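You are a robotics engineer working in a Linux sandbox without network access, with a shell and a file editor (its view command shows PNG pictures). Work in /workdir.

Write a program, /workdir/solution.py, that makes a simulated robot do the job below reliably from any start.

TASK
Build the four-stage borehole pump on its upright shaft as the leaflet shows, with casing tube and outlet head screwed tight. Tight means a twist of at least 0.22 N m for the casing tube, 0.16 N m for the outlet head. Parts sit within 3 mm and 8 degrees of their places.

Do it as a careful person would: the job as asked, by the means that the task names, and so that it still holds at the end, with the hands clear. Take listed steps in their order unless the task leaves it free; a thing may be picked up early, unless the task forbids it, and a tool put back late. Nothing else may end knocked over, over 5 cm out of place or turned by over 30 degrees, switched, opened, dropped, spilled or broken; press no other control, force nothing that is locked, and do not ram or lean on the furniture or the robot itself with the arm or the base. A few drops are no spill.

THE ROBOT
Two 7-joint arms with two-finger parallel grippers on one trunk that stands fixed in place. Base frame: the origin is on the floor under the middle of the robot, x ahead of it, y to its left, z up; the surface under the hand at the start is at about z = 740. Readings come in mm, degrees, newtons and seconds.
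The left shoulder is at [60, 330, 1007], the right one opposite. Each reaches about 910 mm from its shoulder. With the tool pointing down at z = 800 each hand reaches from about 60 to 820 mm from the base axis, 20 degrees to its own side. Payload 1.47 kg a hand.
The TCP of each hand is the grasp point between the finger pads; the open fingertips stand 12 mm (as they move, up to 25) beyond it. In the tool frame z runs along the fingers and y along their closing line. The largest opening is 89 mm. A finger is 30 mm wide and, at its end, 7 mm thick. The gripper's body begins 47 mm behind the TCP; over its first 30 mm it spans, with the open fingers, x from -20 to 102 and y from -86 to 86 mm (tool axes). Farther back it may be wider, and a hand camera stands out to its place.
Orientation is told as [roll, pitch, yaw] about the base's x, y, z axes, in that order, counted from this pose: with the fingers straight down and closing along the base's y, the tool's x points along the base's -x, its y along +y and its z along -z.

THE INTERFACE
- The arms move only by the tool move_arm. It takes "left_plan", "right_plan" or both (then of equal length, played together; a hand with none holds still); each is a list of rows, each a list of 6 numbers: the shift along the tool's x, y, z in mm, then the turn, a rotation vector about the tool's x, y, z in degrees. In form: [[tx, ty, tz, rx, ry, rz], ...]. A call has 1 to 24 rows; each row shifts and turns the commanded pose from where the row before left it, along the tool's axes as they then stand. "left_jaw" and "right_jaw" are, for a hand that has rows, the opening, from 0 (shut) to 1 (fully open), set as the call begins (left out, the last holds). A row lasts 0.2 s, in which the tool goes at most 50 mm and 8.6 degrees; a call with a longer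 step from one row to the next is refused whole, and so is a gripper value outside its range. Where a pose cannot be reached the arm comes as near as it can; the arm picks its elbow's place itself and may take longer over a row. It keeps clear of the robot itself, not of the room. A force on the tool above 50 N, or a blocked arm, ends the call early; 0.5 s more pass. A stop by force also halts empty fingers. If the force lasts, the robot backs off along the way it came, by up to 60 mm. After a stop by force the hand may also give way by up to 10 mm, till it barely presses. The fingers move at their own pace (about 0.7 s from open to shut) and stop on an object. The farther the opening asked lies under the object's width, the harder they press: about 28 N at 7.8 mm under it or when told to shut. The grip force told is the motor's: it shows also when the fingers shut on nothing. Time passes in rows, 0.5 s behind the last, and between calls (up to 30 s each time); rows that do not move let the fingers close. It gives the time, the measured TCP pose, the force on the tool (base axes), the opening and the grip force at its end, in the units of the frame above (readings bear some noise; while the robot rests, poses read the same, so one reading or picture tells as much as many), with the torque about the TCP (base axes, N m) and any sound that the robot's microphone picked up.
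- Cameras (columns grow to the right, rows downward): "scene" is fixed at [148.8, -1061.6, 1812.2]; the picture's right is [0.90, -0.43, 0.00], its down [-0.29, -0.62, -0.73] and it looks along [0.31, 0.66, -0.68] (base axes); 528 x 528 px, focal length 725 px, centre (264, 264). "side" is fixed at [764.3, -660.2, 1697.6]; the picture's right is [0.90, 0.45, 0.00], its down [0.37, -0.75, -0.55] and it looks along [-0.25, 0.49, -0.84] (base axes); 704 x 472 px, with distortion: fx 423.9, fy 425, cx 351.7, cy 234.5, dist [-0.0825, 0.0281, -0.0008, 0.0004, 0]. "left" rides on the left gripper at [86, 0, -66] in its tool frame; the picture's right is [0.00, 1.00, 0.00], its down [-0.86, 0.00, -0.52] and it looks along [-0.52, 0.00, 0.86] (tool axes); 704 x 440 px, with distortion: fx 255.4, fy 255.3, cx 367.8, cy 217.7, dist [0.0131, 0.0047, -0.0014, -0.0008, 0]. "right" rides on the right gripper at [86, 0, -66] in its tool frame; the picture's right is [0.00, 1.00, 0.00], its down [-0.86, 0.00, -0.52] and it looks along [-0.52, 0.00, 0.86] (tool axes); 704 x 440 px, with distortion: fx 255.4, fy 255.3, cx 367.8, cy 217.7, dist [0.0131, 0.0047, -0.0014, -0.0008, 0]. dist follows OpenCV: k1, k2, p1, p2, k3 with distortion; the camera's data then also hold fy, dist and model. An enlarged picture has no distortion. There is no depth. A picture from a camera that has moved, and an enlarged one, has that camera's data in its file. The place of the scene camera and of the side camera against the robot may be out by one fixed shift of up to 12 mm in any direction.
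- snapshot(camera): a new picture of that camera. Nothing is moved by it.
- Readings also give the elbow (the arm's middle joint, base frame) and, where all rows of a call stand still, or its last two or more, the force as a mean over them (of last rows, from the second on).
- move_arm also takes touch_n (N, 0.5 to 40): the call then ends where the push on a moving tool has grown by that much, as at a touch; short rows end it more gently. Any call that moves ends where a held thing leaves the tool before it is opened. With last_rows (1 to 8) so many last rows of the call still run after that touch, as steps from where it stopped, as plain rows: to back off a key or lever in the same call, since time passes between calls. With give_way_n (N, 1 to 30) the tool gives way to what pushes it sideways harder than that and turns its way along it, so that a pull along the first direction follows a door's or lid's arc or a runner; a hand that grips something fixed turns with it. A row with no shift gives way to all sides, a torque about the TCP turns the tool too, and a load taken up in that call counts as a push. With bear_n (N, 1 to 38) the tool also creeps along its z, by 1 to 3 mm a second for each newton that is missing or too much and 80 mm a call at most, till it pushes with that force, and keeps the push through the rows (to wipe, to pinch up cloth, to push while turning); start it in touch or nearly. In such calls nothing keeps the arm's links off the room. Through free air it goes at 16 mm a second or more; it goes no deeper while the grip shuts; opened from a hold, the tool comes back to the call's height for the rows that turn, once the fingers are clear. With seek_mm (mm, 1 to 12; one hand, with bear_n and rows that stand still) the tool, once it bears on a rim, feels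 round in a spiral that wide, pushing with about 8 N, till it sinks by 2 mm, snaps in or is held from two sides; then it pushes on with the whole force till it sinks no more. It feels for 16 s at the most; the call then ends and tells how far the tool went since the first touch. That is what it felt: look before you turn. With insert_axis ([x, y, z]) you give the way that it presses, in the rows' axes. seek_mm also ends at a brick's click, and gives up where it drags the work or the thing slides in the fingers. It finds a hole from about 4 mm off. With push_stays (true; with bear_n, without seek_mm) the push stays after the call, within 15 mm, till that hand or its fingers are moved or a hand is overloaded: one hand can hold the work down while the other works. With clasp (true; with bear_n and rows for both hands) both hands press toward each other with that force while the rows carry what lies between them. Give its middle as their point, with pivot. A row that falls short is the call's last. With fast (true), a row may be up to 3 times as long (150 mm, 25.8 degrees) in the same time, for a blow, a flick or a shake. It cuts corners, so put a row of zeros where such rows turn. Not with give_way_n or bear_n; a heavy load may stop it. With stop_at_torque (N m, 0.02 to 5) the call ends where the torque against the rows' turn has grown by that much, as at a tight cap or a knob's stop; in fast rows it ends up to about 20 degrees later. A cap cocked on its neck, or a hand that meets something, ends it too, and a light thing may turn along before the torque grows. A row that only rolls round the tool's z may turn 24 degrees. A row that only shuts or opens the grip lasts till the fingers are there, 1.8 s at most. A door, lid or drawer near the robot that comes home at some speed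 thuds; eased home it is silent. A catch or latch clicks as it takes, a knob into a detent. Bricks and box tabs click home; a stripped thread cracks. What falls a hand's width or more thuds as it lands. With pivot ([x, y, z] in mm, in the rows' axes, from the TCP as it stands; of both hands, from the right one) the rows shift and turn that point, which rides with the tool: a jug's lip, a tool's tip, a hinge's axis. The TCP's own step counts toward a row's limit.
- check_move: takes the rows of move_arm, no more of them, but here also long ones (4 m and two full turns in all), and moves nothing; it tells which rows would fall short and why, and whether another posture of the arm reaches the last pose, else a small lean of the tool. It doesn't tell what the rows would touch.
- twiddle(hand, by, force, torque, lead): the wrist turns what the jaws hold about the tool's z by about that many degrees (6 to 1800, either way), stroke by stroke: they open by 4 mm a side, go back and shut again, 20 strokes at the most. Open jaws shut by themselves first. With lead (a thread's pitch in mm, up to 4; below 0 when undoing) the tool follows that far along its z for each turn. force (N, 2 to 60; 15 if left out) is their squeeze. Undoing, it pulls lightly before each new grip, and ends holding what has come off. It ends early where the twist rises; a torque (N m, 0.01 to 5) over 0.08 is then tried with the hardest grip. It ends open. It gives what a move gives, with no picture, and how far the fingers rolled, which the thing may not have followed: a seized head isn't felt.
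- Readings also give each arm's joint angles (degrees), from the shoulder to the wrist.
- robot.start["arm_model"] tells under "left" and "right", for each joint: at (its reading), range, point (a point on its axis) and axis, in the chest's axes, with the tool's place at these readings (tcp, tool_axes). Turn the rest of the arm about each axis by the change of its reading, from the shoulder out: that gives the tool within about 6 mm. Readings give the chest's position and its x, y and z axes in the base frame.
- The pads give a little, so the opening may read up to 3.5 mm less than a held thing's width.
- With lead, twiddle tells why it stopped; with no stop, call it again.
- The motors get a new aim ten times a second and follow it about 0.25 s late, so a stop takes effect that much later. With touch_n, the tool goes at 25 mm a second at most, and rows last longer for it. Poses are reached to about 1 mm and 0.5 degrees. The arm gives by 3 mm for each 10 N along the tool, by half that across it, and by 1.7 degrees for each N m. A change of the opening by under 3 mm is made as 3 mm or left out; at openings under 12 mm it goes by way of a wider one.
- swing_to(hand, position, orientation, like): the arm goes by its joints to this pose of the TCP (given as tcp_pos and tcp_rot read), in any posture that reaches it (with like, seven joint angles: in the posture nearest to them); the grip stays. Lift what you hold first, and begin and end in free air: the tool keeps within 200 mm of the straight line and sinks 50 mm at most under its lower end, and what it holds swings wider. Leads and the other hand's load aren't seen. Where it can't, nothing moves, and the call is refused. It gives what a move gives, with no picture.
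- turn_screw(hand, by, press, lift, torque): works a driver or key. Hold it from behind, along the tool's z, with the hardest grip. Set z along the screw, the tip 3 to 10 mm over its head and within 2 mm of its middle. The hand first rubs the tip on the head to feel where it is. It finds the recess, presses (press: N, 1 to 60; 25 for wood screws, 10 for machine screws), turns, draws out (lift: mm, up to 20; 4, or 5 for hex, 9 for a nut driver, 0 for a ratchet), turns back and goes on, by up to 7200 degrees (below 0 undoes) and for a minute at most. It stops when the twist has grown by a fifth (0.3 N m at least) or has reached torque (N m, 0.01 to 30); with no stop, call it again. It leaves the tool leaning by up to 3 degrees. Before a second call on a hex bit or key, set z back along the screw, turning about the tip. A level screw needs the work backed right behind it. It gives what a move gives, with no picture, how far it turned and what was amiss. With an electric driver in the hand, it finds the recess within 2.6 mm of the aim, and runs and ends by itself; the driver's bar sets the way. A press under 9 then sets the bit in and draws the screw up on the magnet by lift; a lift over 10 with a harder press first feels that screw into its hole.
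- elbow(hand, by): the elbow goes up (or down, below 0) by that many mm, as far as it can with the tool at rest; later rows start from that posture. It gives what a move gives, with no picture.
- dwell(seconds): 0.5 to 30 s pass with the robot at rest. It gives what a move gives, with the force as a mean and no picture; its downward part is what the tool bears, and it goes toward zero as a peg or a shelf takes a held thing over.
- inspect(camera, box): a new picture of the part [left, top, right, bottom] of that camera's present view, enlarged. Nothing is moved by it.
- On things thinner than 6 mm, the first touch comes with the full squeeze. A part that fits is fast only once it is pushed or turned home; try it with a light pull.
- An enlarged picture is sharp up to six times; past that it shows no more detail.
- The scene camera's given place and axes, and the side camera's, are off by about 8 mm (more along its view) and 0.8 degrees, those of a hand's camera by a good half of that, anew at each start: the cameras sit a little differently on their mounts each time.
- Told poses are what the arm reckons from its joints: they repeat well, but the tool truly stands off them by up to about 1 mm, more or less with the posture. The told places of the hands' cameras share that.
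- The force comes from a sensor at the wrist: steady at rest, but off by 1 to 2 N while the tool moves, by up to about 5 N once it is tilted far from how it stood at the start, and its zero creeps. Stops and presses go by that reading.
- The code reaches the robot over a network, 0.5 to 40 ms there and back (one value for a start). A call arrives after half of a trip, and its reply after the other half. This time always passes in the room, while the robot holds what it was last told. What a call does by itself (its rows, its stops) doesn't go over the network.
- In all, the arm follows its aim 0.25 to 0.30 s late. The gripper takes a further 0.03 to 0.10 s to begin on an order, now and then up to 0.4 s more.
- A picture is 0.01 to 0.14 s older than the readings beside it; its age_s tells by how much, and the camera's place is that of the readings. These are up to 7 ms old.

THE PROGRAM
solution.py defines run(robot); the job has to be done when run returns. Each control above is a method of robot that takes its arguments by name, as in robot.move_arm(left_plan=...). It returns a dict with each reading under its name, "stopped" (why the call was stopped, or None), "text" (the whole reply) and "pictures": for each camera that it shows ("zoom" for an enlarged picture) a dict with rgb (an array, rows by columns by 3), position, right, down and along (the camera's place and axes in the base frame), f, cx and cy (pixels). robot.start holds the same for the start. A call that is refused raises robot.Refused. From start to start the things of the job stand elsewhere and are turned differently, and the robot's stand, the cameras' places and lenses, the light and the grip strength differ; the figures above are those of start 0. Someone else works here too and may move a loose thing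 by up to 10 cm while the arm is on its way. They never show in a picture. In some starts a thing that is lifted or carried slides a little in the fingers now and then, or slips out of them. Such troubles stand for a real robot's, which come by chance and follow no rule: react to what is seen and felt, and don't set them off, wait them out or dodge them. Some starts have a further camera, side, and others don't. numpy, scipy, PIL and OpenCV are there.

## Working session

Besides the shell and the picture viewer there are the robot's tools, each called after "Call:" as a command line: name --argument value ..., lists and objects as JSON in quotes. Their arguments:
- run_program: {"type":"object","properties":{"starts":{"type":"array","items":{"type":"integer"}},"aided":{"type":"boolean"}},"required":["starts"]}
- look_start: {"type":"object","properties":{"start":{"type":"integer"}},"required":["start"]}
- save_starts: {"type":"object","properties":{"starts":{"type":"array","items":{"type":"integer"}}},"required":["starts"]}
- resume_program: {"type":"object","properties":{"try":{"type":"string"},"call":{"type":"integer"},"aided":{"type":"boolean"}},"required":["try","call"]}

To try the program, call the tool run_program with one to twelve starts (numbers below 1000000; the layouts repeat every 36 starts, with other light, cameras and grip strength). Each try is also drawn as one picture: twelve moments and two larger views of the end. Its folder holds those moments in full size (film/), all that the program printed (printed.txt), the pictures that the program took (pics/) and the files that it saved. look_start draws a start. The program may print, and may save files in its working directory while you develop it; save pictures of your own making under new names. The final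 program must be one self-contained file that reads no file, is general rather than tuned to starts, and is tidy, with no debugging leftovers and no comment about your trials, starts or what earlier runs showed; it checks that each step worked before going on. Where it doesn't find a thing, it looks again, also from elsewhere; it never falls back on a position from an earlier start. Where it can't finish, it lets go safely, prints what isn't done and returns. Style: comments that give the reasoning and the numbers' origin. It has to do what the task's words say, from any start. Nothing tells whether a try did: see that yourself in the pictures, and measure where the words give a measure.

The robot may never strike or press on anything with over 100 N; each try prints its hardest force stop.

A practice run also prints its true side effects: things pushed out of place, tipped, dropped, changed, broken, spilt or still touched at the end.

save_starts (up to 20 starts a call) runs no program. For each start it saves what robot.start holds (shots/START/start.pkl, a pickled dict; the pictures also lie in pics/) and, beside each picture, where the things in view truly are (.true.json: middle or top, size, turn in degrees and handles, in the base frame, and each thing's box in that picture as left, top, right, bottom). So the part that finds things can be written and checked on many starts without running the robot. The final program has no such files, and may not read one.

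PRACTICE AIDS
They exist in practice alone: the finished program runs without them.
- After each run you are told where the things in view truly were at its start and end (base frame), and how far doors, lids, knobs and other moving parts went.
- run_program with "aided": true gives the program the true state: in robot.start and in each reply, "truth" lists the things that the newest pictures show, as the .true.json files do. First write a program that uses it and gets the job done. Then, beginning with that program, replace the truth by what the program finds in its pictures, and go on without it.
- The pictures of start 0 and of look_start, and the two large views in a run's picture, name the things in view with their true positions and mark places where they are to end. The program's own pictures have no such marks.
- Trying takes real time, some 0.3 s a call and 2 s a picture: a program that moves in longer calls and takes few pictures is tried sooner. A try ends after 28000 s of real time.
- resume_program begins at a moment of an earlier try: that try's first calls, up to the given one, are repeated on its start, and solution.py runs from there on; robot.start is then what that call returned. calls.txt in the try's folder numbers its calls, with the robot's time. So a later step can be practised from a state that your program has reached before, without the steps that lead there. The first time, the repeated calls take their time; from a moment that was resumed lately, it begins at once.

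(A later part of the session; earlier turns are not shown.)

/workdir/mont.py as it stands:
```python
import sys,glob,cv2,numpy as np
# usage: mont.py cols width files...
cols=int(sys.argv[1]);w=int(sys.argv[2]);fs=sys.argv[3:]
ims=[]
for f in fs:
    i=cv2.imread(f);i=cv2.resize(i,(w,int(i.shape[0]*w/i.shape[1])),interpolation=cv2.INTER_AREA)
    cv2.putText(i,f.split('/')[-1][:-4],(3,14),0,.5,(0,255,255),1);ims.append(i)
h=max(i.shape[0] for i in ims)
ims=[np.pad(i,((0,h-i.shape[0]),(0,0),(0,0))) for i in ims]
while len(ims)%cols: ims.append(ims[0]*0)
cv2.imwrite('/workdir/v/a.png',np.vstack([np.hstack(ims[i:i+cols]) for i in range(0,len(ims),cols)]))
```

Call:
run_program --starts '[146,150,166,153,156,167,170,173,176,144,147,149]'

```text
start 146: the program ran to its end; ended at 877 s after 469 calls; force stops 0; side effects: none; picture: runs/080_start146/film.png
truly, at the start (base frame, mm): strainer ring middle [703.0, 2.0, 753.0], turned -7.0 degrees; thrust spacer middle [724.0, 221.0, 746.0], turned -120.0 degrees; stage cup middle [553.0, 355.0, 748.0], turned 84.0 degrees; stage impeller middle [344.0, 46.0, 750.0], turned -34.0 degrees; stage diffuser middle [397.0, -114.0, 746.0], turned 97.0 degrees; stage cup middle [360.0, 263.0, 748.0], turned 50.0 degrees; stage impeller middle [741.0, 119.0, 750.0], turned 130.0 degrees; stage diffuser middle [761.0, -216.0, 746.0], turned 152.0 degrees; stage cup middle [464.0, 147.0, 748.0], turned -35.0 degrees; stage impeller middle [697.0, -135.0, 750.0], turned -169.0 degrees; stage diffuser middle [499.0, -3.0, 746.0], turned -21.0 degrees; stage cup middle [611.0, 445.0, 748.0], turned -101.0 degrees; stage impeller middle [781.0, -27.0, 750.0], turned 53.0 degrees; stage diffuser middle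 [596.0, -25.0, 746.0], turned -138.0 degrees; bearing sleeve middle [638.0, 114.0, 745.0], turned -147.0 degrees; bearing spider middle [749.0, 404.0, 749.0], turned 97.0 degrees
truly, at the end (base frame, mm): strainer ring middle [565.0, 90.0, 775.0], turned 13.0 degrees; thrust spacer middle [565.0, 90.0, 794.0], turned -141.0 degrees; stage cup middle [566.0, 90.0, 871.0], turned 55.0 degrees; stage impeller middle [565.0, 90.0, 877.0], turned -30.0 degrees; stage diffuser middle [565.0, 90.0, 881.0], turned 128.0 degrees; stage cup middle [565.0, 90.0, 827.0], turned 40.0 degrees; stage impeller middle [565.0, 90.0, 855.0], turned 90.0 degrees; stage diffuser middle [565.0, 90.0, 816.0], turned -178.0 degrees; stage cup middle [565.0, 90.0, 805.0], turned -35.0 degrees; stage impeller middle [565.0, 90.0, 833.0], turned -150.0 degrees; stage diffuser middle [566.0, 90.0, 860.0], turned -11.0 degrees; stage cup middle [566.0, 90.0, 849.0], turned -140.0 degrees; stage impeller middle [565.0, 90.0, 811.0], turned 91.0 degrees; stage diffuser middle [565.0, 90.0, 838.0], turned -139.0 degrees; bearing sleeve middle [565.0, 90.0, 893.0], turned -136.0 degrees; bearing spider middle [566.0, 90.0, 894.0], turned 78.0 degrees
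fit the stage cup: it is not where it was
The pump is built; casing tube and outlet head are tight.

start 150: the program ran to its end; ended at 1473 s after 633 calls; force stops 0; side effects: none; picture: runs/080_start150/film.png
truly, at the start (base frame, mm): strainer ring middle [646.0, 156.0, 753.0], turned 6.0 degrees; thrust spacer middle [470.0, -176.0, 746.0], turned 81.0 degrees; stage cup middle [668.0, 13.0, 748.0], turned 115.0 degrees; stage impeller middle [511.0, 132.0, 750.0], turned -152.0 degrees; stage diffuser middle [580.0, -295.0, 746.0], turned 27.0 degrees; stage cup middle [765.0, -135.0, 748.0], turned -17.0 degrees; stage impeller middle [760.0, -22.0, 750.0], turned -29.0 degrees; stage diffuser middle [782.0, -390.0, 746.0], turned -103.0 degrees; stage cup middle [462.0, 230.0, 748.0], turned 15.0 degrees; stage impeller middle [547.0, -161.0, 750.0], turned 162.0 degrees; stage diffuser middle [370.0, -182.0, 746.0], turned 152.0 degrees; stage cup middle [748.0, 299.0, 748.0], turned -57.0 degrees; stage impeller middle [447.0, -224.0, 750.0], turned 88.0 degrees; stage diffuser middle [688.0, -251.0, 746.0], turned -122.0 degrees; bearing sleeve middle [714.0, 104.0, 745.0], turned 19.0 degrees; bearing spider middle [623.0, 279.0, 749.0], turned -61.0 degrees
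truly, at the end (base frame, mm): strainer ring middle [566.0, -60.0, 775.0], turned -14.0 degrees; thrust spacer middle [565.0, -61.0, 794.0], turned 60.0 degrees; stage cup middle [565.0, -61.0, 871.0], turned 140.0 degrees; stage impeller middle [565.0, -60.0, 877.0], turned 157.0 degrees; stage diffuser middle [565.0, -60.0, 838.0], turned 61.0 degrees; stage cup middle [565.0, -60.0, 805.0], turned 3.0 degrees; stage impeller middle [565.0, -60.0, 811.0], turned 90.0 degrees; stage diffuser middle [565.0, -60.0, 816.0], turned -82.0 degrees; stage cup middle [565.0, -60.0, 827.0], turned -7.0 degrees; stage impeller middle [565.0, -60.0, 833.0], turned 151.0 degrees; stage diffuser middle [564.0, -60.0, 882.0], turned -59.0 degrees; stage cup middle [565.0, -60.0, 849.0], turned -91.0 degrees; stage impeller middle [565.0, -60.0, 855.0], turned 95.0 degrees; stage diffuser middle [565.0, -61.0, 860.0], turned -92.0 degrees; bearing sleeve middle [564.0, -60.0, 893.0], turned 49.0 degrees; bearing spider middle [564.0, -60.0, 894.0], turned 89.0 degrees
fit the stage cup: it is not where it was
fit the stage impeller: it slipped out of the fingers
fit the poppet: it slipped out of the fingers
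The head finds no thread, so the tube is upside down
The pump is built; casing tube and outlet head are tight.

start 166: the program ran to its end; ended at 1398 s after 597 calls; force stops 0; side effects: none; picture: runs/080_start166/film.png
truly, at the start (base frame, mm): strainer ring middle [473.0, 194.0, 753.0], turned 139.0 degrees; thrust spacer middle [480.0, -33.0, 746.0], turned 73.0 degrees; stage cup middle [567.0, 215.0, 748.0], turned 110.0 degrees; stage impeller middle [513.0, 89.0, 750.0], turned 165.0 degrees; stage diffuser middle [441.0, -144.0, 746.0], turned -90.0 degrees; stage cup middle [773.0, -71.0, 748.0], turned -22.0 degrees; stage impeller middle [710.0, 51.0, 750.0], turned -146.0 degrees; stage diffuser middle [440.0, -229.0, 746.0], turned 108.0 degrees; stage cup middle [621.0, 319.0, 748.0], turned 76.0 degrees; stage impeller middle [804.0, 9.0, 750.0], turned 79.0 degrees; stage diffuser middle [532.0, -129.0, 746.0], turned -90.0 degrees; stage cup middle [495.0, 302.0, 748.0], turned -110.0 degrees; stage impeller middle [507.0, -371.0, 750.0], turned 27.0 degrees; stage diffuser middle [641.0, -66.0, 746.0], turned 121.0 degrees; bearing sleeve middle [826.0, 218.0, 745.0], turned 114.0 degrees; bearing spider middle [578.0, 424.0, 749.0], turned 109.0 degrees
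truly, at the end (base frame, mm): strainer ring middle [615.0, 41.0, 775.0], turned 119.0 degrees; thrust spacer middle [615.0, 40.0, 794.0], turned 72.0 degrees; stage cup middle [616.0, 40.0, 849.0], turned 101.0 degrees; stage impeller middle [615.0, 40.0, 855.0], turned 151.0 degrees; stage diffuser middle [616.0, 40.0, 882.0], turned -47.0 degrees; stage cup middle [616.0, 40.0, 827.0], turned -1.0 degrees; stage impeller middle [615.0, 40.0, 833.0], turned -149.0 degrees; stage diffuser middle [616.0, 40.0, 838.0], turned 130.0 degrees; stage cup middle [616.0, 40.0, 871.0], turned 50.0 degrees; stage impeller middle [615.0, 40.0, 811.0], turned 30.0 degrees; stage diffuser middle [616.0, 40.0, 860.0], turned -80.0 degrees; stage cup middle [615.0, 40.0, 805.0], turned -120.0 degrees; stage impeller middle [615.0, 40.0, 877.0], turned 30.0 degrees; stage diffuser middle [615.0, 40.0, 816.0], turned 132.0 degrees; bearing sleeve middle [615.0, 40.0, 893.0], turned 94.0 degrees; bearing spider middle [616.0, 40.0, 894.0], turned 84.0 degrees
fit the bearing spider: it slipped out of the fingers
fit the outlet head: it slipped out of the fingers
The head finds no thread, so the tube is upside down
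The pump is built; casing tube and outlet head are tight.

start 153: the program ran to its end; ended at 1326 s after 555 calls; force stops 0; side effects: none; picture: runs/080_start153/film.png
truly, at the start (base frame, mm): strainer ring middle [589.0, 345.0, 753.0], turned -94.0 degrees; thrust spacer middle [790.0, 166.0, 746.0], turned 65.0 degrees; stage cup middle [403.0, -28.0, 748.0], turned 146.0 degrees; stage impeller middle [628.0, 23.0, 750.0], turned -78.0 degrees; stage diffuser middle [370.0, -334.0, 746.0], turned 130.0 degrees; stage cup middle [742.0, -130.0, 748.0], turned -97.0 degrees; stage impeller middle [795.0, -359.0, 750.0], turned -18.0 degrees; stage diffuser middle [507.0, -424.0, 746.0], turned 176.0 degrees; stage cup middle [679.0, 376.0, 748.0], turned 59.0 degrees; stage impeller middle [539.0, -151.0, 750.0], turned 87.0 degrees; stage diffuser middle [573.0, -228.0, 746.0], turned 1.0 degrees; stage cup middle [603.0, 205.0, 748.0], turned -66.0 degrees; stage impeller middle [652.0, -376.0, 750.0], turned -47.0 degrees; stage diffuser middle [747.0, -5.0, 746.0], turned -36.0 degrees; bearing sleeve middle [680.0, -140.0, 745.0], turned 111.0 degrees; bearing spider middle [656.0, 99.0, 749.0], turned -23.0 degrees
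truly, at the end (base frame, mm): strainer ring middle [564.0, -60.0, 775.0], turned -134.0 degrees; thrust spacer middle [566.0, -60.0, 794.0], turned 45.0 degrees; stage cup middle [565.0, -60.0, 871.0], turned -134.0 degrees; stage impeller middle [565.0, -60.0, 855.0], turned -89.0 degrees; stage diffuser middle [565.0, -60.0, 860.0], turned 136.0 degrees; stage cup middle [565.0, -60.0, 827.0], turned -116.0 degrees; stage impeller middle [565.0, -60.0, 811.0], turned 30.0 degrees; stage diffuser middle [565.0, -60.0, 882.0], turned 25.0 degrees; stage cup middle [565.0, -60.0, 849.0], turned 15.0 degrees; stage impeller middle [565.0, -60.0, 833.0], turned 91.0 degrees; stage diffuser middle [565.0, -60.0, 838.0], turned 16.0 degrees; stage cup middle [565.0, -60.0, 805.0], turned -95.0 degrees; stage impeller middle [565.0, -60.0, 877.0], turned -29.0 degrees; stage diffuser middle [565.0, -60.0, 816.0], turned -56.0 degrees; bearing sleeve middle [564.0, -60.0, 893.0], turned 134.0 degrees; bearing spider middle [565.0, -60.0, 894.0], turned 115.0 degrees
fit the thrust spacer: it is not where it was
The head finds no thread, so the tube is upside down
The pump is built; casing tube and outlet head are tight.

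start 156: the program ran to its end; ended at 1331 s after 555 calls; force stops 0; side effects: none; picture: runs/080_start156/film.png
truly, at the start (base frame, mm): strainer ring middle [772.0, 382.0, 753.0], turned 140.0 degrees; thrust spacer middle [526.0, -158.0, 746.0], turned 102.0 degrees; stage cup middle [544.0, 420.0, 748.0], turned -180.0 degrees; stage impeller middle [585.0, 128.0, 750.0], turned 128.0 degrees; stage diffuser middle [815.0, -114.0, 746.0], turned -2.0 degrees; stage cup middle [638.0, -49.0, 748.0], turned -118.0 degrees; stage impeller middle [718.0, 68.0, 750.0], turned -88.0 degrees; stage diffuser middle [463.0, -259.0, 746.0], turned 130.0 degrees; stage cup middle [690.0, 284.0, 748.0], turned -166.0 degrees; stage impeller middle [471.0, -49.0, 750.0], turned -111.0 degrees; stage diffuser middle [798.0, -30.0, 746.0], turned -21.0 degrees; stage cup middle [464.0, 279.0, 748.0], turned -94.0 degrees; stage impeller middle [546.0, -217.0, 750.0], turned -154.0 degrees; stage diffuser middle [726.0, -197.0, 746.0], turned 81.0 degrees; bearing sleeve middle [618.0, 198.0, 745.0], turned -56.0 degrees; bearing spider middle [451.0, 103.0, 749.0], turned -75.0 degrees
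truly, at the end (base frame, mm): strainer ring middle [615.0, 40.0, 775.0], turned 98.0 degrees; thrust spacer middle [615.0, 40.0, 794.0], turned 122.0 degrees; stage cup middle [614.0, 40.0, 871.0], turned 140.0 degrees; stage impeller middle [615.0, 40.0, 855.0], turned 90.0 degrees; stage diffuser middle [614.0, 40.0, 838.0], turned 9.0 degrees; stage cup middle [614.0, 40.0, 827.0], turned -114.0 degrees; stage impeller middle [615.0, 40.0, 833.0], turned -89.0 degrees; stage diffuser middle [615.0, 40.0, 860.0], turned 170.0 degrees; stage cup middle [614.0, 40.0, 849.0], turned 178.0 degrees; stage impeller middle [615.0, 40.0, 877.0], turned -90.0 degrees; stage diffuser middle [615.0, 40.0, 816.0], turned 9.0 degrees; stage cup middle [615.0, 40.0, 805.0], turned -113.0 degrees; stage impeller middle [615.0, 40.0, 811.0], turned -90.0 degrees; stage diffuser middle [614.0, 40.0, 881.0], turned -80.0 degrees; bearing sleeve middle [615.0, 40.0, 893.0], turned -61.0 degrees; bearing spider middle [614.0, 40.0, 894.0], turned 70.0 degrees
fit the strainer ring: it is not where it was
The head finds no thread, so the tube is upside down
The pump is built; casing tube and outlet head are tight.

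start 167: the program ran to its end; ended at 1253 s after 517 calls; force stops 0; side effects: none; picture: runs/080_start167/film.png
truly, at the start (base frame, mm): strainer ring middle [753.0, 47.0, 753.0], turned -143.0 degrees; thrust spacer middle [842.0, 112.0, 746.0], turned -178.0 degrees; stage cup middle [734.0, -64.0, 748.0], turned -146.0 degrees; stage impeller middle [622.0, -140.0, 750.0], turned -17.0 degrees; stage diffuser middle [594.0, -329.0, 746.0], turned 24.0 degrees; stage cup middle [649.0, 388.0, 748.0], turned 68.0 degrees; stage impeller middle [905.0, -272.0, 750.0], turned -92.0 degrees; stage diffuser middle [449.0, -288.0, 746.0], turned -106.0 degrees; stage cup middle [568.0, 337.0, 748.0], turned 94.0 degrees; stage impeller middle [555.0, -230.0, 750.0], turned 43.0 degrees; stage diffuser middle [521.0, -46.0, 746.0], turned 72.0 degrees; stage cup middle [559.0, 135.0, 748.0], turned -30.0 degrees; stage impeller middle [762.0, -208.0, 750.0], turned 56.0 degrees; stage diffuser middle [741.0, -295.0, 746.0], turned 103.0 degrees; bearing sleeve middle [522.0, 237.0, 745.0], turned 58.0 degrees; bearing spider middle [378.0, 166.0, 749.0], turned 9.0 degrees
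truly, at the end (base frame, mm): strainer ring middle [615.0, -10.0, 775.0], turned -123.0 degrees; thrust spacer middle [615.0, -10.0, 794.0], turned 151.0 degrees; stage cup middle [615.0, -10.0, 805.0], turned -125.0 degrees; stage impeller middle [615.0, -10.0, 833.0], turned 31.0 degrees; stage diffuser middle [615.0, -10.0, 881.0], turned 75.0 degrees; stage cup middle [615.0, -10.0, 849.0], turned 39.0 degrees; stage impeller middle [615.0, -10.0, 877.0], turned -86.0 degrees; stage diffuser middle [615.0, -10.0, 816.0], turned -86.0 degrees; stage cup middle [615.0, -10.0, 871.0], turned 81.0 degrees; stage impeller middle [615.0, -10.0, 811.0], turned 90.0 degrees; stage diffuser middle [615.0, -10.0, 860.0], turned 65.0 degrees; stage cup middle [615.0, -10.0, 827.0], turned -39.0 degrees; stage impeller middle [615.0, -10.0, 855.0], turned 91.0 degrees; stage diffuser middle [615.0, -10.0, 838.0], turned 134.0 degrees; bearing sleeve middle [616.0, -10.0, 893.0], turned 36.0 degrees; bearing spider middle [615.0, -10.0, 894.0], turned -19.0 degrees
The head finds no thread, so the tube is upside down
The pump is built; casing tube and outlet head are tight.

start 170: the program ran to its end; ended at 1533 s after 715 calls; force stops 0; side effects: none; picture: runs/080_start170/film.png
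truly, at the start (base frame, mm): strainer ring middle [782.0, 370.0, 753.0], turned 150.0 degrees; thrust spacer middle [486.0, 203.0, 746.0], turned 124.0 degrees; stage cup middle [496.0, 136.0, 748.0], turned -88.0 degrees; stage impeller middle [525.0, -186.0, 750.0], turned -54.0 degrees; stage diffuser middle [758.0, -89.0, 746.0], turned -146.0 degrees; stage cup middle [679.0, 271.0, 748.0], turned -88.0 degrees; stage impeller middle [333.0, -98.0, 750.0], turned 152.0 degrees; stage diffuser middle [466.0, -13.0, 746.0], turned -86.0 degrees; stage cup middle [711.0, 188.0, 748.0], turned 34.0 degrees; stage impeller middle [432.0, -255.0, 750.0], turned 139.0 degrees; stage diffuser middle [687.0, 10.0, 746.0], turned 37.0 degrees; stage cup middle [762.0, 97.0, 748.0], turned -176.0 degrees; stage impeller middle [698.0, -435.0, 750.0], turned 124.0 degrees; stage diffuser middle [808.0, -255.0, 746.0], turned 115.0 degrees; bearing sleeve middle [525.0, -84.0, 745.0], turned 114.0 degrees; bearing spider middle [592.0, 113.0, 749.0], turned -79.0 degrees
truly, at the end (base frame, mm): strainer ring middle [565.0, -10.0, 775.0], turned 100.0 degrees; thrust spacer middle [565.0, -10.0, 794.0], turned 33.0 degrees; stage cup middle [565.0, -10.0, 849.0], turned -97.0 degrees; stage impeller middle [565.0, -10.0, 833.0], turned -30.0 degrees; stage diffuser middle [566.0, -10.0, 860.0], turned -125.0 degrees; stage cup middle [565.0, -10.0, 871.0], turned -108.0 degrees; stage impeller middle [565.0, -10.0, 877.0], turned 150.0 degrees; stage diffuser middle [565.0, -10.0, 881.0], turned -75.0 degrees; stage cup middle [565.0, -10.0, 827.0], turned 15.0 degrees; stage impeller middle [565.0, -10.0, 811.0], turned 150.0 degrees; stage diffuser middle [565.0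, -10.0, 838.0], turned 27.0 degrees; stage cup middle [565.0, -10.0, 805.0], turned 165.0 degrees; stage impeller middle [565.0, -10.0, 855.0], turned -149.0 degrees; stage diffuser middle [565.0, -10.0, 816.0], turned 122.0 degrees; bearing sleeve middle [565.0, -10.0, 893.0], turned 112.0 degrees; bearing spider middle [565.0, -10.0, 894.0], turned -78.0 degrees
fit the thrust spacer: it slipped out of the fingers
fit the stage diffuser: it slipped out of the fingers
fit the stage diffuser: it slipped out of the fingers
fit the outlet head: it slipped out of the fingers
The head finds no thread, so the tube is upside down
The pump is built; casing tube and outlet head are tight.

start 173: the program ran to its end; ended at 1348 s after 555 calls; force stops 0; side effects: none; picture: runs/080_start173/film.png
truly, at the start (base frame, mm): strainer ring middle [617.0, 252.0, 753.0], turned 104.0 degrees; thrust spacer middle [492.0, -191.0, 746.0], turned 30.0 degrees; stage cup middle [586.0, 124.0, 748.0], turned -29.0 degrees; stage impeller middle [701.0, -410.0, 750.0], turned -91.0 degrees; stage diffuser middle [560.0, -267.0, 746.0], turned -127.0 degrees; stage cup middle [771.0, 6.0, 748.0], turned -23.0 degrees; stage impeller middle [491.0, -68.0, 750.0], turned 170.0 degrees; stage diffuser middle [828.0, -94.0, 746.0], turned 25.0 degrees; stage cup middle [351.0, 182.0, 748.0], turned -72.0 degrees; stage impeller middle [476.0, -337.0, 750.0], turned 86.0 degrees; stage diffuser middle [600.0, -121.0, 746.0], turned -52.0 degrees; stage cup middle [720.0, 266.0, 748.0], turned -141.0 degrees; stage impeller middle [738.0, -194.0, 750.0], turned 9.0 degrees; stage diffuser middle [699.0, -100.0, 746.0], turned -60.0 degrees; bearing sleeve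 middle [519.0, 203.0, 745.0], turned -58.0 degrees; bearing spider middle [700.0, 156.0, 749.0], turned 112.0 degrees
truly, at the end (base frame, mm): strainer ring middle [616.0, -10.0, 775.0], turned 104.0 degrees; thrust spacer middle [615.0, -10.0, 794.0], turned 41.0 degrees; stage cup middle [615.0, -10.0, 827.0], turned -39.0 degrees; stage impeller middle [615.0, -10.0, 855.0], turned -26.0 degrees; stage diffuser middle [615.0, -10.0, 816.0], turned -99.0 degrees; stage cup middle [615.0, -10.0, 805.0], turned -43.0 degrees; stage impeller middle [615.0, -10.0, 877.0], turned 152.0 degrees; stage diffuser middle [615.0, -10.0, 838.0], turned 57.0 degrees; stage cup middle [615.0, -10.0, 871.0], turned -96.0 degrees; stage impeller middle [615.0, -10.0, 811.0], turned 90.0 degrees; stage diffuser middle [615.0, -10.0, 860.0], turned -36.0 degrees; stage cup middle [615.0, -10.0, 849.0], turned -156.0 degrees; stage impeller middle [615.0, -10.0, 833.0], turned 30.0 degrees; stage diffuser middle [615.0, -10.0, 882.0], turned 78.0 degrees; bearing sleeve middle [615.0, -10.0, 893.0], turned -29.0 degrees; bearing spider middle [615.0, -10.0, 894.0], turned -102.0 degrees
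The head finds no thread, so the tube is upside down
The pump is built; casing tube and outlet head are tight.

start 176: the program ran to its end; ended at 1428 s after 627 calls; force stops 0; side effects: none; picture: runs/080_start176/film.png
truly, at the start (base frame, mm): strainer ring middle [703.0, 126.0, 753.0], turned -77.0 degrees; thrust spacer middle [532.0, -202.0, 746.0], turned -49.0 degrees; stage cup middle [438.0, 108.0, 748.0], turned -171.0 degrees; stage impeller middle [432.0, -115.0, 750.0], turned -123.0 degrees; stage diffuser middle [373.0, -291.0, 746.0], turned 28.0 degrees; stage cup middle [603.0, 235.0, 748.0], turned -102.0 degrees; stage impeller middle [571.0, -126.0, 750.0], turned -84.0 degrees; stage diffuser middle [685.0, -358.0, 746.0], turned 26.0 degrees; stage cup middle [547.0, 95.0, 748.0], turned 90.0 degrees; stage impeller middle [596.0, -227.0, 750.0], turned 142.0 degrees; stage diffuser middle [705.0, -79.0, 746.0], turned -43.0 degrees; stage cup middle [746.0, 220.0, 748.0], turned 102.0 degrees; stage impeller middle [570.0, -333.0, 750.0], turned 151.0 degrees; stage diffuser middle [711.0, 31.0, 746.0], turned 136.0 degrees; bearing sleeve middle [435.0, 298.0, 745.0], turned 28.0 degrees; bearing spider middle [716.0, 367.0, 749.0], turned 52.0 degrees
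truly, at the end (base frame, mm): strainer ring middle [565.0, -9.0, 775.0], turned -97.0 degrees; thrust spacer middle [565.0, -10.0, 794.0], turned -29.0 degrees; stage cup middle [565.0, -11.0, 871.0], turned 172.0 degrees; stage impeller middle [565.0, -10.0, 855.0], turned -88.0 degrees; stage diffuser middle [565.0, -11.0, 860.0], turned 61.0 degrees; stage cup middle [565.0, -10.0, 805.0], turned -132.0 degrees; stage impeller middle [565.0, -10.0, 833.0], turned -88.0 degrees; stage diffuser middle [565.0, -10.0, 882.0], turned 58.0 degrees; stage cup middle [565.0, -11.0, 849.0], turned 122.0 degrees; stage impeller middle [565.0, -10.0, 811.0], turned 150.0 degrees; stage diffuser middle [565.0, -11.0, 816.0], turned -53.0 degrees; stage cup middle [565.0, -11.0, 827.0], turned 63.0 degrees; stage impeller middle [565.0, -10.0, 877.0], turned -148.0 degrees; stage diffuser middle [565.0, -11.0, 838.0], turned 146.0 degrees; bearing sleeve middle [565.0, -10.0, 893.0], turned -1.0 degrees; bearing spider middle [565.0, -10.0, 894.0], turned 24.0 degrees
fit the stage cup: it is not where it was
fit the stage impeller: it slipped out of the fingers
The head finds no thread, so the tube is upside down
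The pump is built; casing tube and outlet head are tight.

start 144: the program ran to its end; ended at 807 s after 422 calls; force stops 0; side effects: none; picture: runs/080_start144/film.png
truly, at the start (base frame, mm): strainer ring middle [465.0, -4.0, 753.0], turned -54.0 degrees; thrust spacer middle [765.0, 145.0, 746.0], turned -2.0 degrees; stage cup middle [673.0, -111.0, 748.0], turned 96.0 degrees; stage impeller middle [682.0, -193.0, 750.0], turned 100.0 degrees; stage diffuser middle [410.0, -97.0, 746.0], turned 165.0 degrees; stage cup middle [636.0, 167.0, 748.0], turned -103.0 degrees; stage impeller middle [660.0, -33.0, 750.0], turned 37.0 degrees; stage diffuser middle [787.0, -406.0, 746.0], turned -4.0 degrees; stage cup middle [337.0, 139.0, 748.0], turned 57.0 degrees; stage impeller middle [500.0, -272.0, 750.0], turned 70.0 degrees; stage diffuser middle [770.0, -204.0, 746.0], turned 54.0 degrees; stage cup middle [665.0, 263.0, 748.0], turned -99.0 degrees; stage impeller middle [367.0, -234.0, 750.0], turned 150.0 degrees; stage diffuser middle [554.0, -164.0, 746.0], turned -37.0 degrees; bearing sleeve middle [457.0, 83.0, 745.0], turned -76.0 degrees; bearing spider middle [718.0, 349.0, 749.0], turned -159.0 degrees
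truly, at the end (base frame, mm): strainer ring middle [565.0, -59.0, 775.0], turned -54.0 degrees; thrust spacer middle [565.0, -61.0, 794.0], turned -13.0 degrees; stage cup middle [565.0, -60.0, 827.0], turned 96.0 degrees; stage impeller middle [565.0, -60.0, 833.0], turned 149.0 degrees; stage diffuser middle [565.0, -60.0, 882.0], turned 176.0 degrees; stage cup middle [565.0, -60.0, 805.0], turned -123.0 degrees; stage impeller middle [565.0, -60.0, 855.0], turned 30.0 degrees; stage diffuser middle [565.0, -60.0, 816.0], turned 16.0 degrees; stage cup middle [565.0, -60.0, 871.0], turned 27.0 degrees; stage impeller middle [565.0, -60.0, 811.0], turned 90.0 degrees; stage diffuser middle [566.0, -60.0, 838.0], turned 64.0 degrees; stage cup middle [565.0, -60.0, 849.0], turned -129.0 degrees; stage impeller middle [565.0, -60.0, 877.0], turned 150.0 degrees; stage diffuser middle [566.0, -60.0, 860.0], turned -47.0 degrees; bearing sleeve middle [565.0, -60.0, 893.0], turned -92.0 degrees; bearing spider middle [566.0, -60.0, 894.0], turned 172.0 degrees
The pump is built; casing tube and outlet head are tight.

start 147: the program ran to its end; ended at 902 s after 464 calls; force stops 0; side effects: none; picture: runs/080_start147/film.png
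truly, at the start (base frame, mm): strainer ring middle [351.0, 223.0, 753.0], turned -139.0 degrees; thrust spacer middle [496.0, 77.0, 746.0], turned -161.0 degrees; stage cup middle [765.0, 254.0, 748.0], turned 66.0 degrees; stage impeller middle [480.0, -34.0, 750.0], turned 76.0 degrees; stage diffuser middle [529.0, -113.0, 746.0], turned 26.0 degrees; stage cup middle [534.0, 435.0, 748.0], turned 6.0 degrees; stage impeller middle [870.0, -147.0, 750.0], turned 151.0 degrees; stage diffuser middle [382.0, -206.0, 746.0], turned -86.0 degrees; stage cup middle [429.0, 107.0, 748.0], turned 34.0 degrees; stage impeller middle [320.0, 17.0, 750.0], turned 147.0 degrees; stage diffuser middle [596.0, -3.0, 746.0], turned -131.0 degrees; stage cup middle [641.0, 245.0, 748.0], turned -52.0 degrees; stage impeller middle [401.0, 1.0, 750.0], turned 52.0 degrees; stage diffuser middle [817.0, -257.0, 746.0], turned 136.0 degrees; bearing sleeve middle [737.0, 155.0, 745.0], turned -37.0 degrees; bearing spider middle [667.0, 104.0, 749.0], turned -68.0 degrees
truly, at the end (base frame, mm): strainer ring middle [564.0, 90.0, 775.0], turned -157.0 degrees; thrust spacer middle [566.0, 90.0, 794.0], turned 179.0 degrees; stage cup middle [565.0, 90.0, 805.0], turned 66.0 degrees; stage impeller middle [565.0, 90.0, 811.0], turned 90.0 degrees; stage diffuser middle [565.0, 89.0, 838.0], turned 36.0 degrees; stage cup middle [565.0, 90.0, 871.0], turned 6.0 degrees; stage impeller middle [565.0, 90.0, 833.0], turned -151.0 degrees; stage diffuser middle [566.0, 90.0, 860.0], turned -45.0 degrees; stage cup middle [566.0, 89.0, 849.0], turned 25.0 degrees; stage impeller middle [565.0, 90.0, 877.0], turned 150.0 degrees; stage diffuser middle [565.0, 90.0, 882.0],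 turned -131.0 degrees; stage cup middle [566.0, 90.0, 827.0], turned -82.0 degrees; stage impeller middle [565.0, 90.0, 855.0], turned 31.0 degrees; stage diffuser middle [566.0, 90.0, 816.0], turned 157.0 degrees; bearing sleeve middle [565.0, 90.0, 893.0], turned -39.0 degrees; bearing spider middle [564.0, 90.0, 894.0], turned -28.0 degrees
fit the stage impeller: it does not sit right in the fingers
The pump is built; casing tube and outlet head are tight.

start 149: the program ran to its end; ended at 785 s after 421 calls; force stops 0; side effects: none; picture: runs/080_start149/film.png
truly, at the start (base frame, mm): strainer ring middle [685.0, 22.0, 753.0], turned -135.0 degrees; thrust spacer middle [485.0, 95.0, 746.0], turned -67.0 degrees; stage cup middle [651.0, 202.0, 748.0], turned -91.0 degrees; stage impeller middle [445.0, 148.0, 750.0], turned 14.0 degrees; stage diffuser middle [872.0, -261.0, 746.0], turned 178.0 degrees; stage cup middle [351.0, -19.0, 748.0], turned 121.0 degrees; stage impeller middle [461.0, 11.0, 750.0], turned 114.0 degrees; stage diffuser middle [737.0, -214.0, 746.0], turned -120.0 degrees; stage cup middle [682.0, 110.0, 748.0], turned 4.0 degrees; stage impeller middle [550.0, -49.0, 750.0], turned -153.0 degrees; stage diffuser middle [665.0, -69.0, 746.0], turned -101.0 degrees; stage cup middle [838.0, 336.0, 748.0], turned -172.0 degrees; stage impeller middle [375.0, 106.0, 750.0], turned 0.0 degrees; stage diffuser middle [435.0, -176.0, 746.0], turned -88.0 degrees; bearing sleeve middle [736.0, 310.0, 745.0], turned -156.0 degrees; bearing spider middle [469.0, 353.0, 749.0], turned -178.0 degrees
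truly, at the end (base frame, mm): strainer ring middle [565.0, 41.0, 775.0], turned -125.0 degrees; thrust spacer middle [565.0, 40.0, 794.0], turned -67.0 degrees; stage cup middle [565.0, 40.0, 827.0], turned -101.0 degrees; stage impeller middle [565.0, 40.0, 833.0], turned 30.0 degrees; stage diffuser middle [566.0, 40.0, 838.0], turned -132.0 degrees; stage cup middle [565.0, 39.0, 871.0], turned 171.0 degrees; stage impeller middle [565.0, 40.0, 855.0], turned 150.0 degrees; stage diffuser middle [566.0, 40.0, 860.0], turned -100.0 degrees; stage cup middle [566.0, 40.0, 849.0], turned 4.0 degrees; stage impeller middle [565.0, 40.0, 811.0], turned -149.0 degrees; stage diffuser middle [565.0, 40.0, 816.0], turned -91.0 degrees; stage cup middle [565.0, 40.0, 805.0], turned 148.0 degrees; stage impeller middle [565.0, 40.0, 877.0], turned -30.0 degrees; stage diffuser middle [565.0, 40.0, 882.0], turned -78.0 degrees; bearing sleeve middle [565.0, 40.0, 893.0], turned 180.0 degrees; bearing spider middle [565.0, 40.0, 894.0], turned 163.0 degrees
The pump is built; casing tube and outlet head are tight.
```

```bash
cd /workdir; fs=""; for d in runs/080_*; do f=$(ls $d/pics/*zoom.png | sort -t/ -k4 -n | tail -1); cp $f /tmp/$(basename $d).png; fs="$fs /tmp/$(basename $d).png"; done; python mont.py 4 400 $fs; cp v/a.png v/b.png; fs=""; for d in runs/080_*; do cp $d/film/11_*.png /tmp/e$(basename $d).png;  fs="$fs /tmp/e$(basename $d).png"; done; python mont.py 4 450 $fs; cmp solution.py final_v9.py && cmp solution.py runs/080_start149/solution.py && echo "solution.py is the tested file"; for k in "slipped" "not where" "does not sit" "upside down" "does not come off" "pump is built"; do echo "$k: $(cat runs/080_*/printed.txt | grep -c "$k") times in $(grep -l "$k"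 runs/080_*/printed.txt | wc -l) tries"; done; grep -nE "open\(|truth|imwrite|pickle" solution.py
```

```text
solution.py is the tested file
slipped: 9 times in 4 tries
not where: 5 times in 5 tries
does not sit: 1 times in 1 tries
upside down: 8 times in 8 tries
does not come off: 0 times in 0 tries
pump is built: 12 times in 12 tries
```

View /workdir/v/b.png

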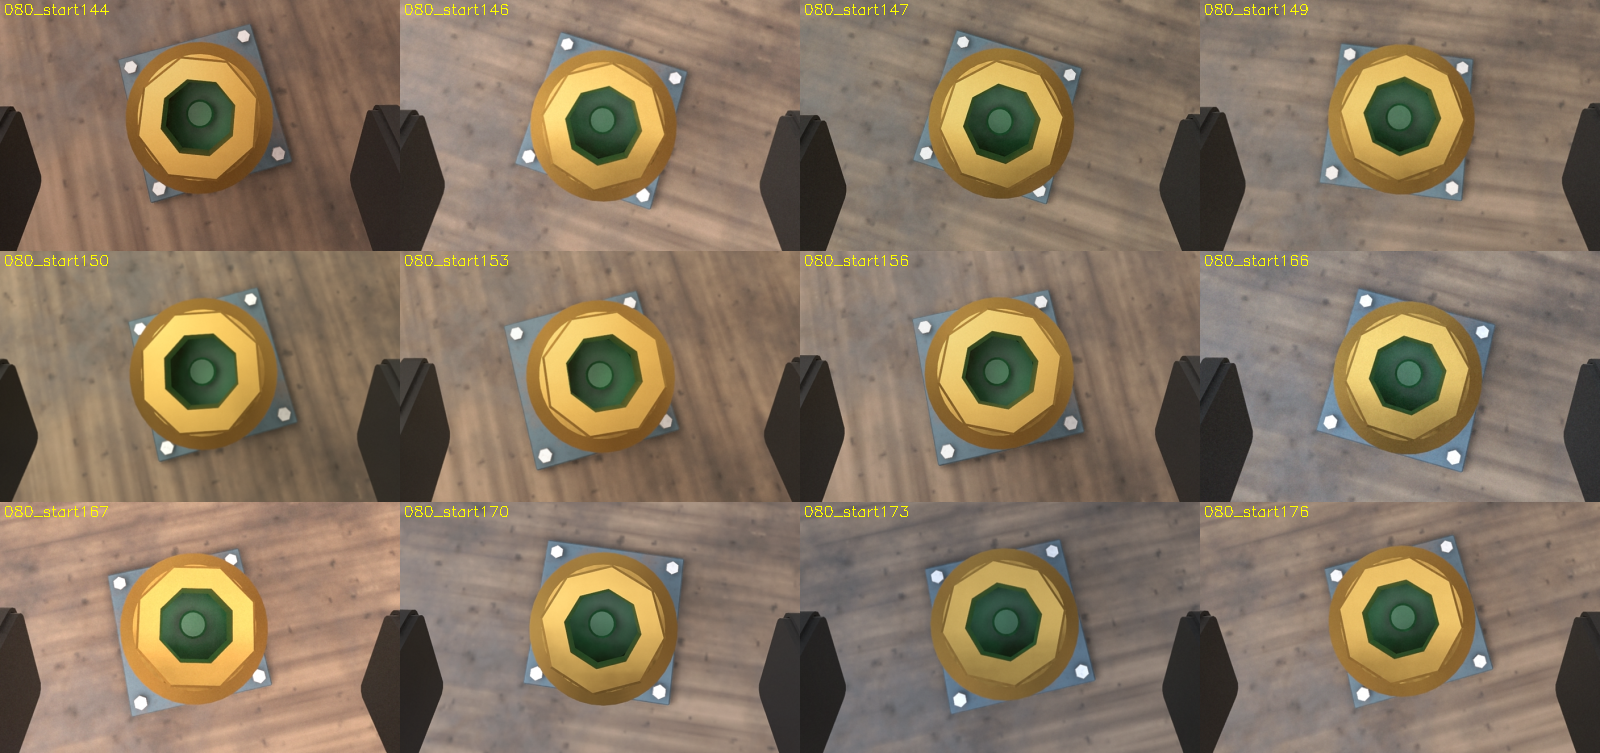

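View /workdir/v/a.png

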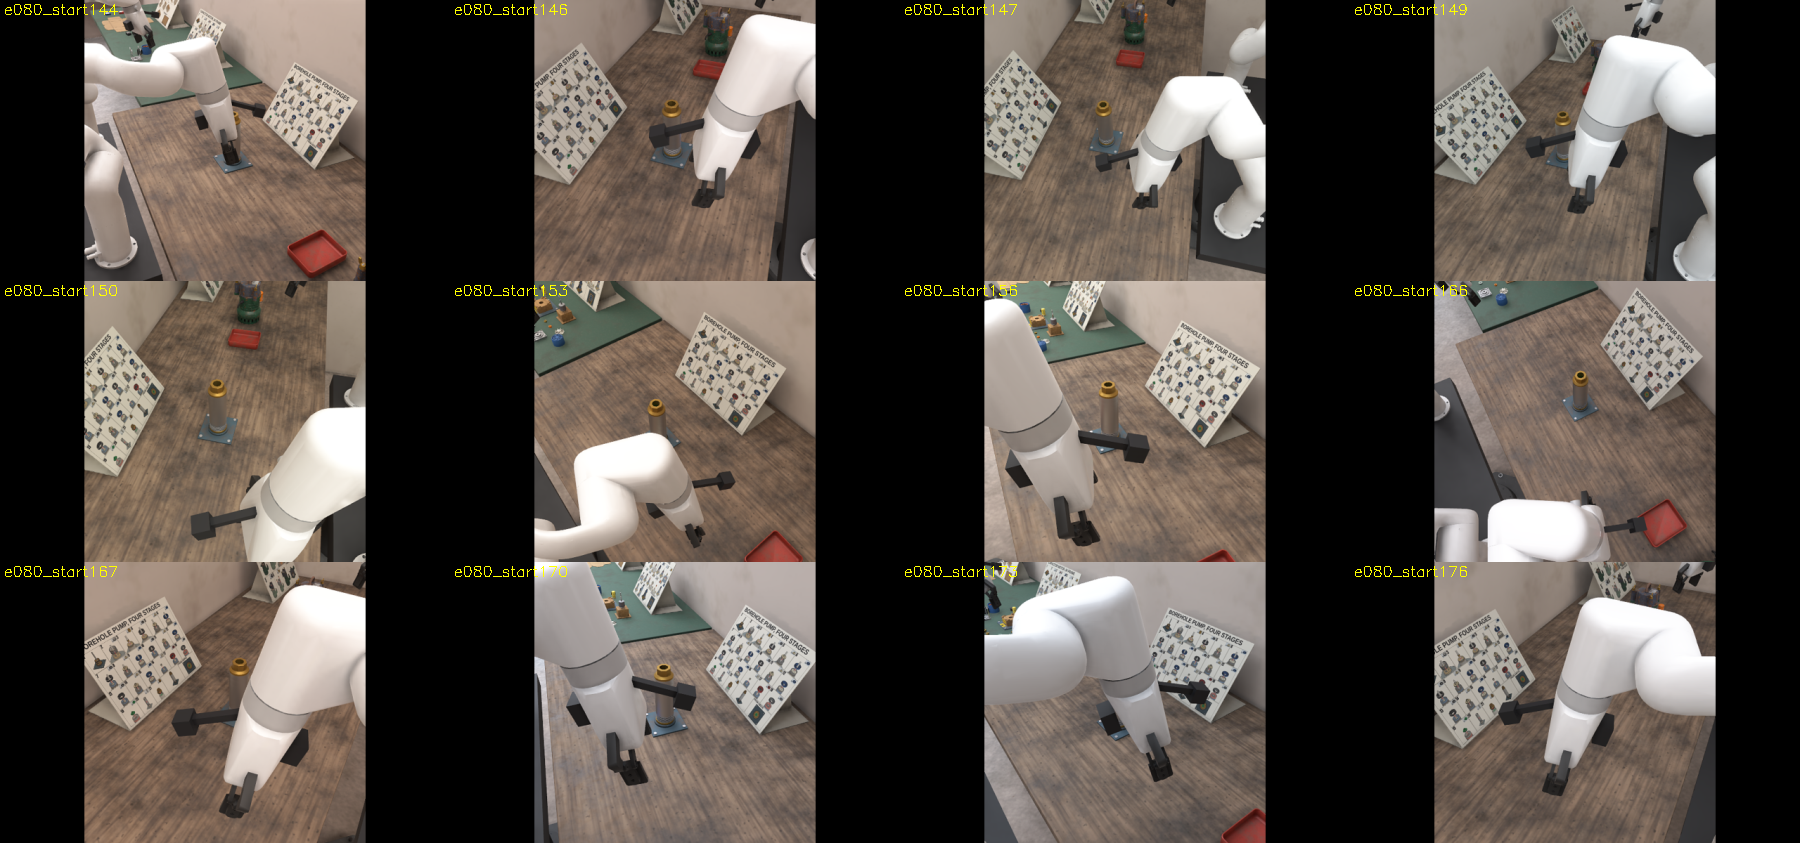

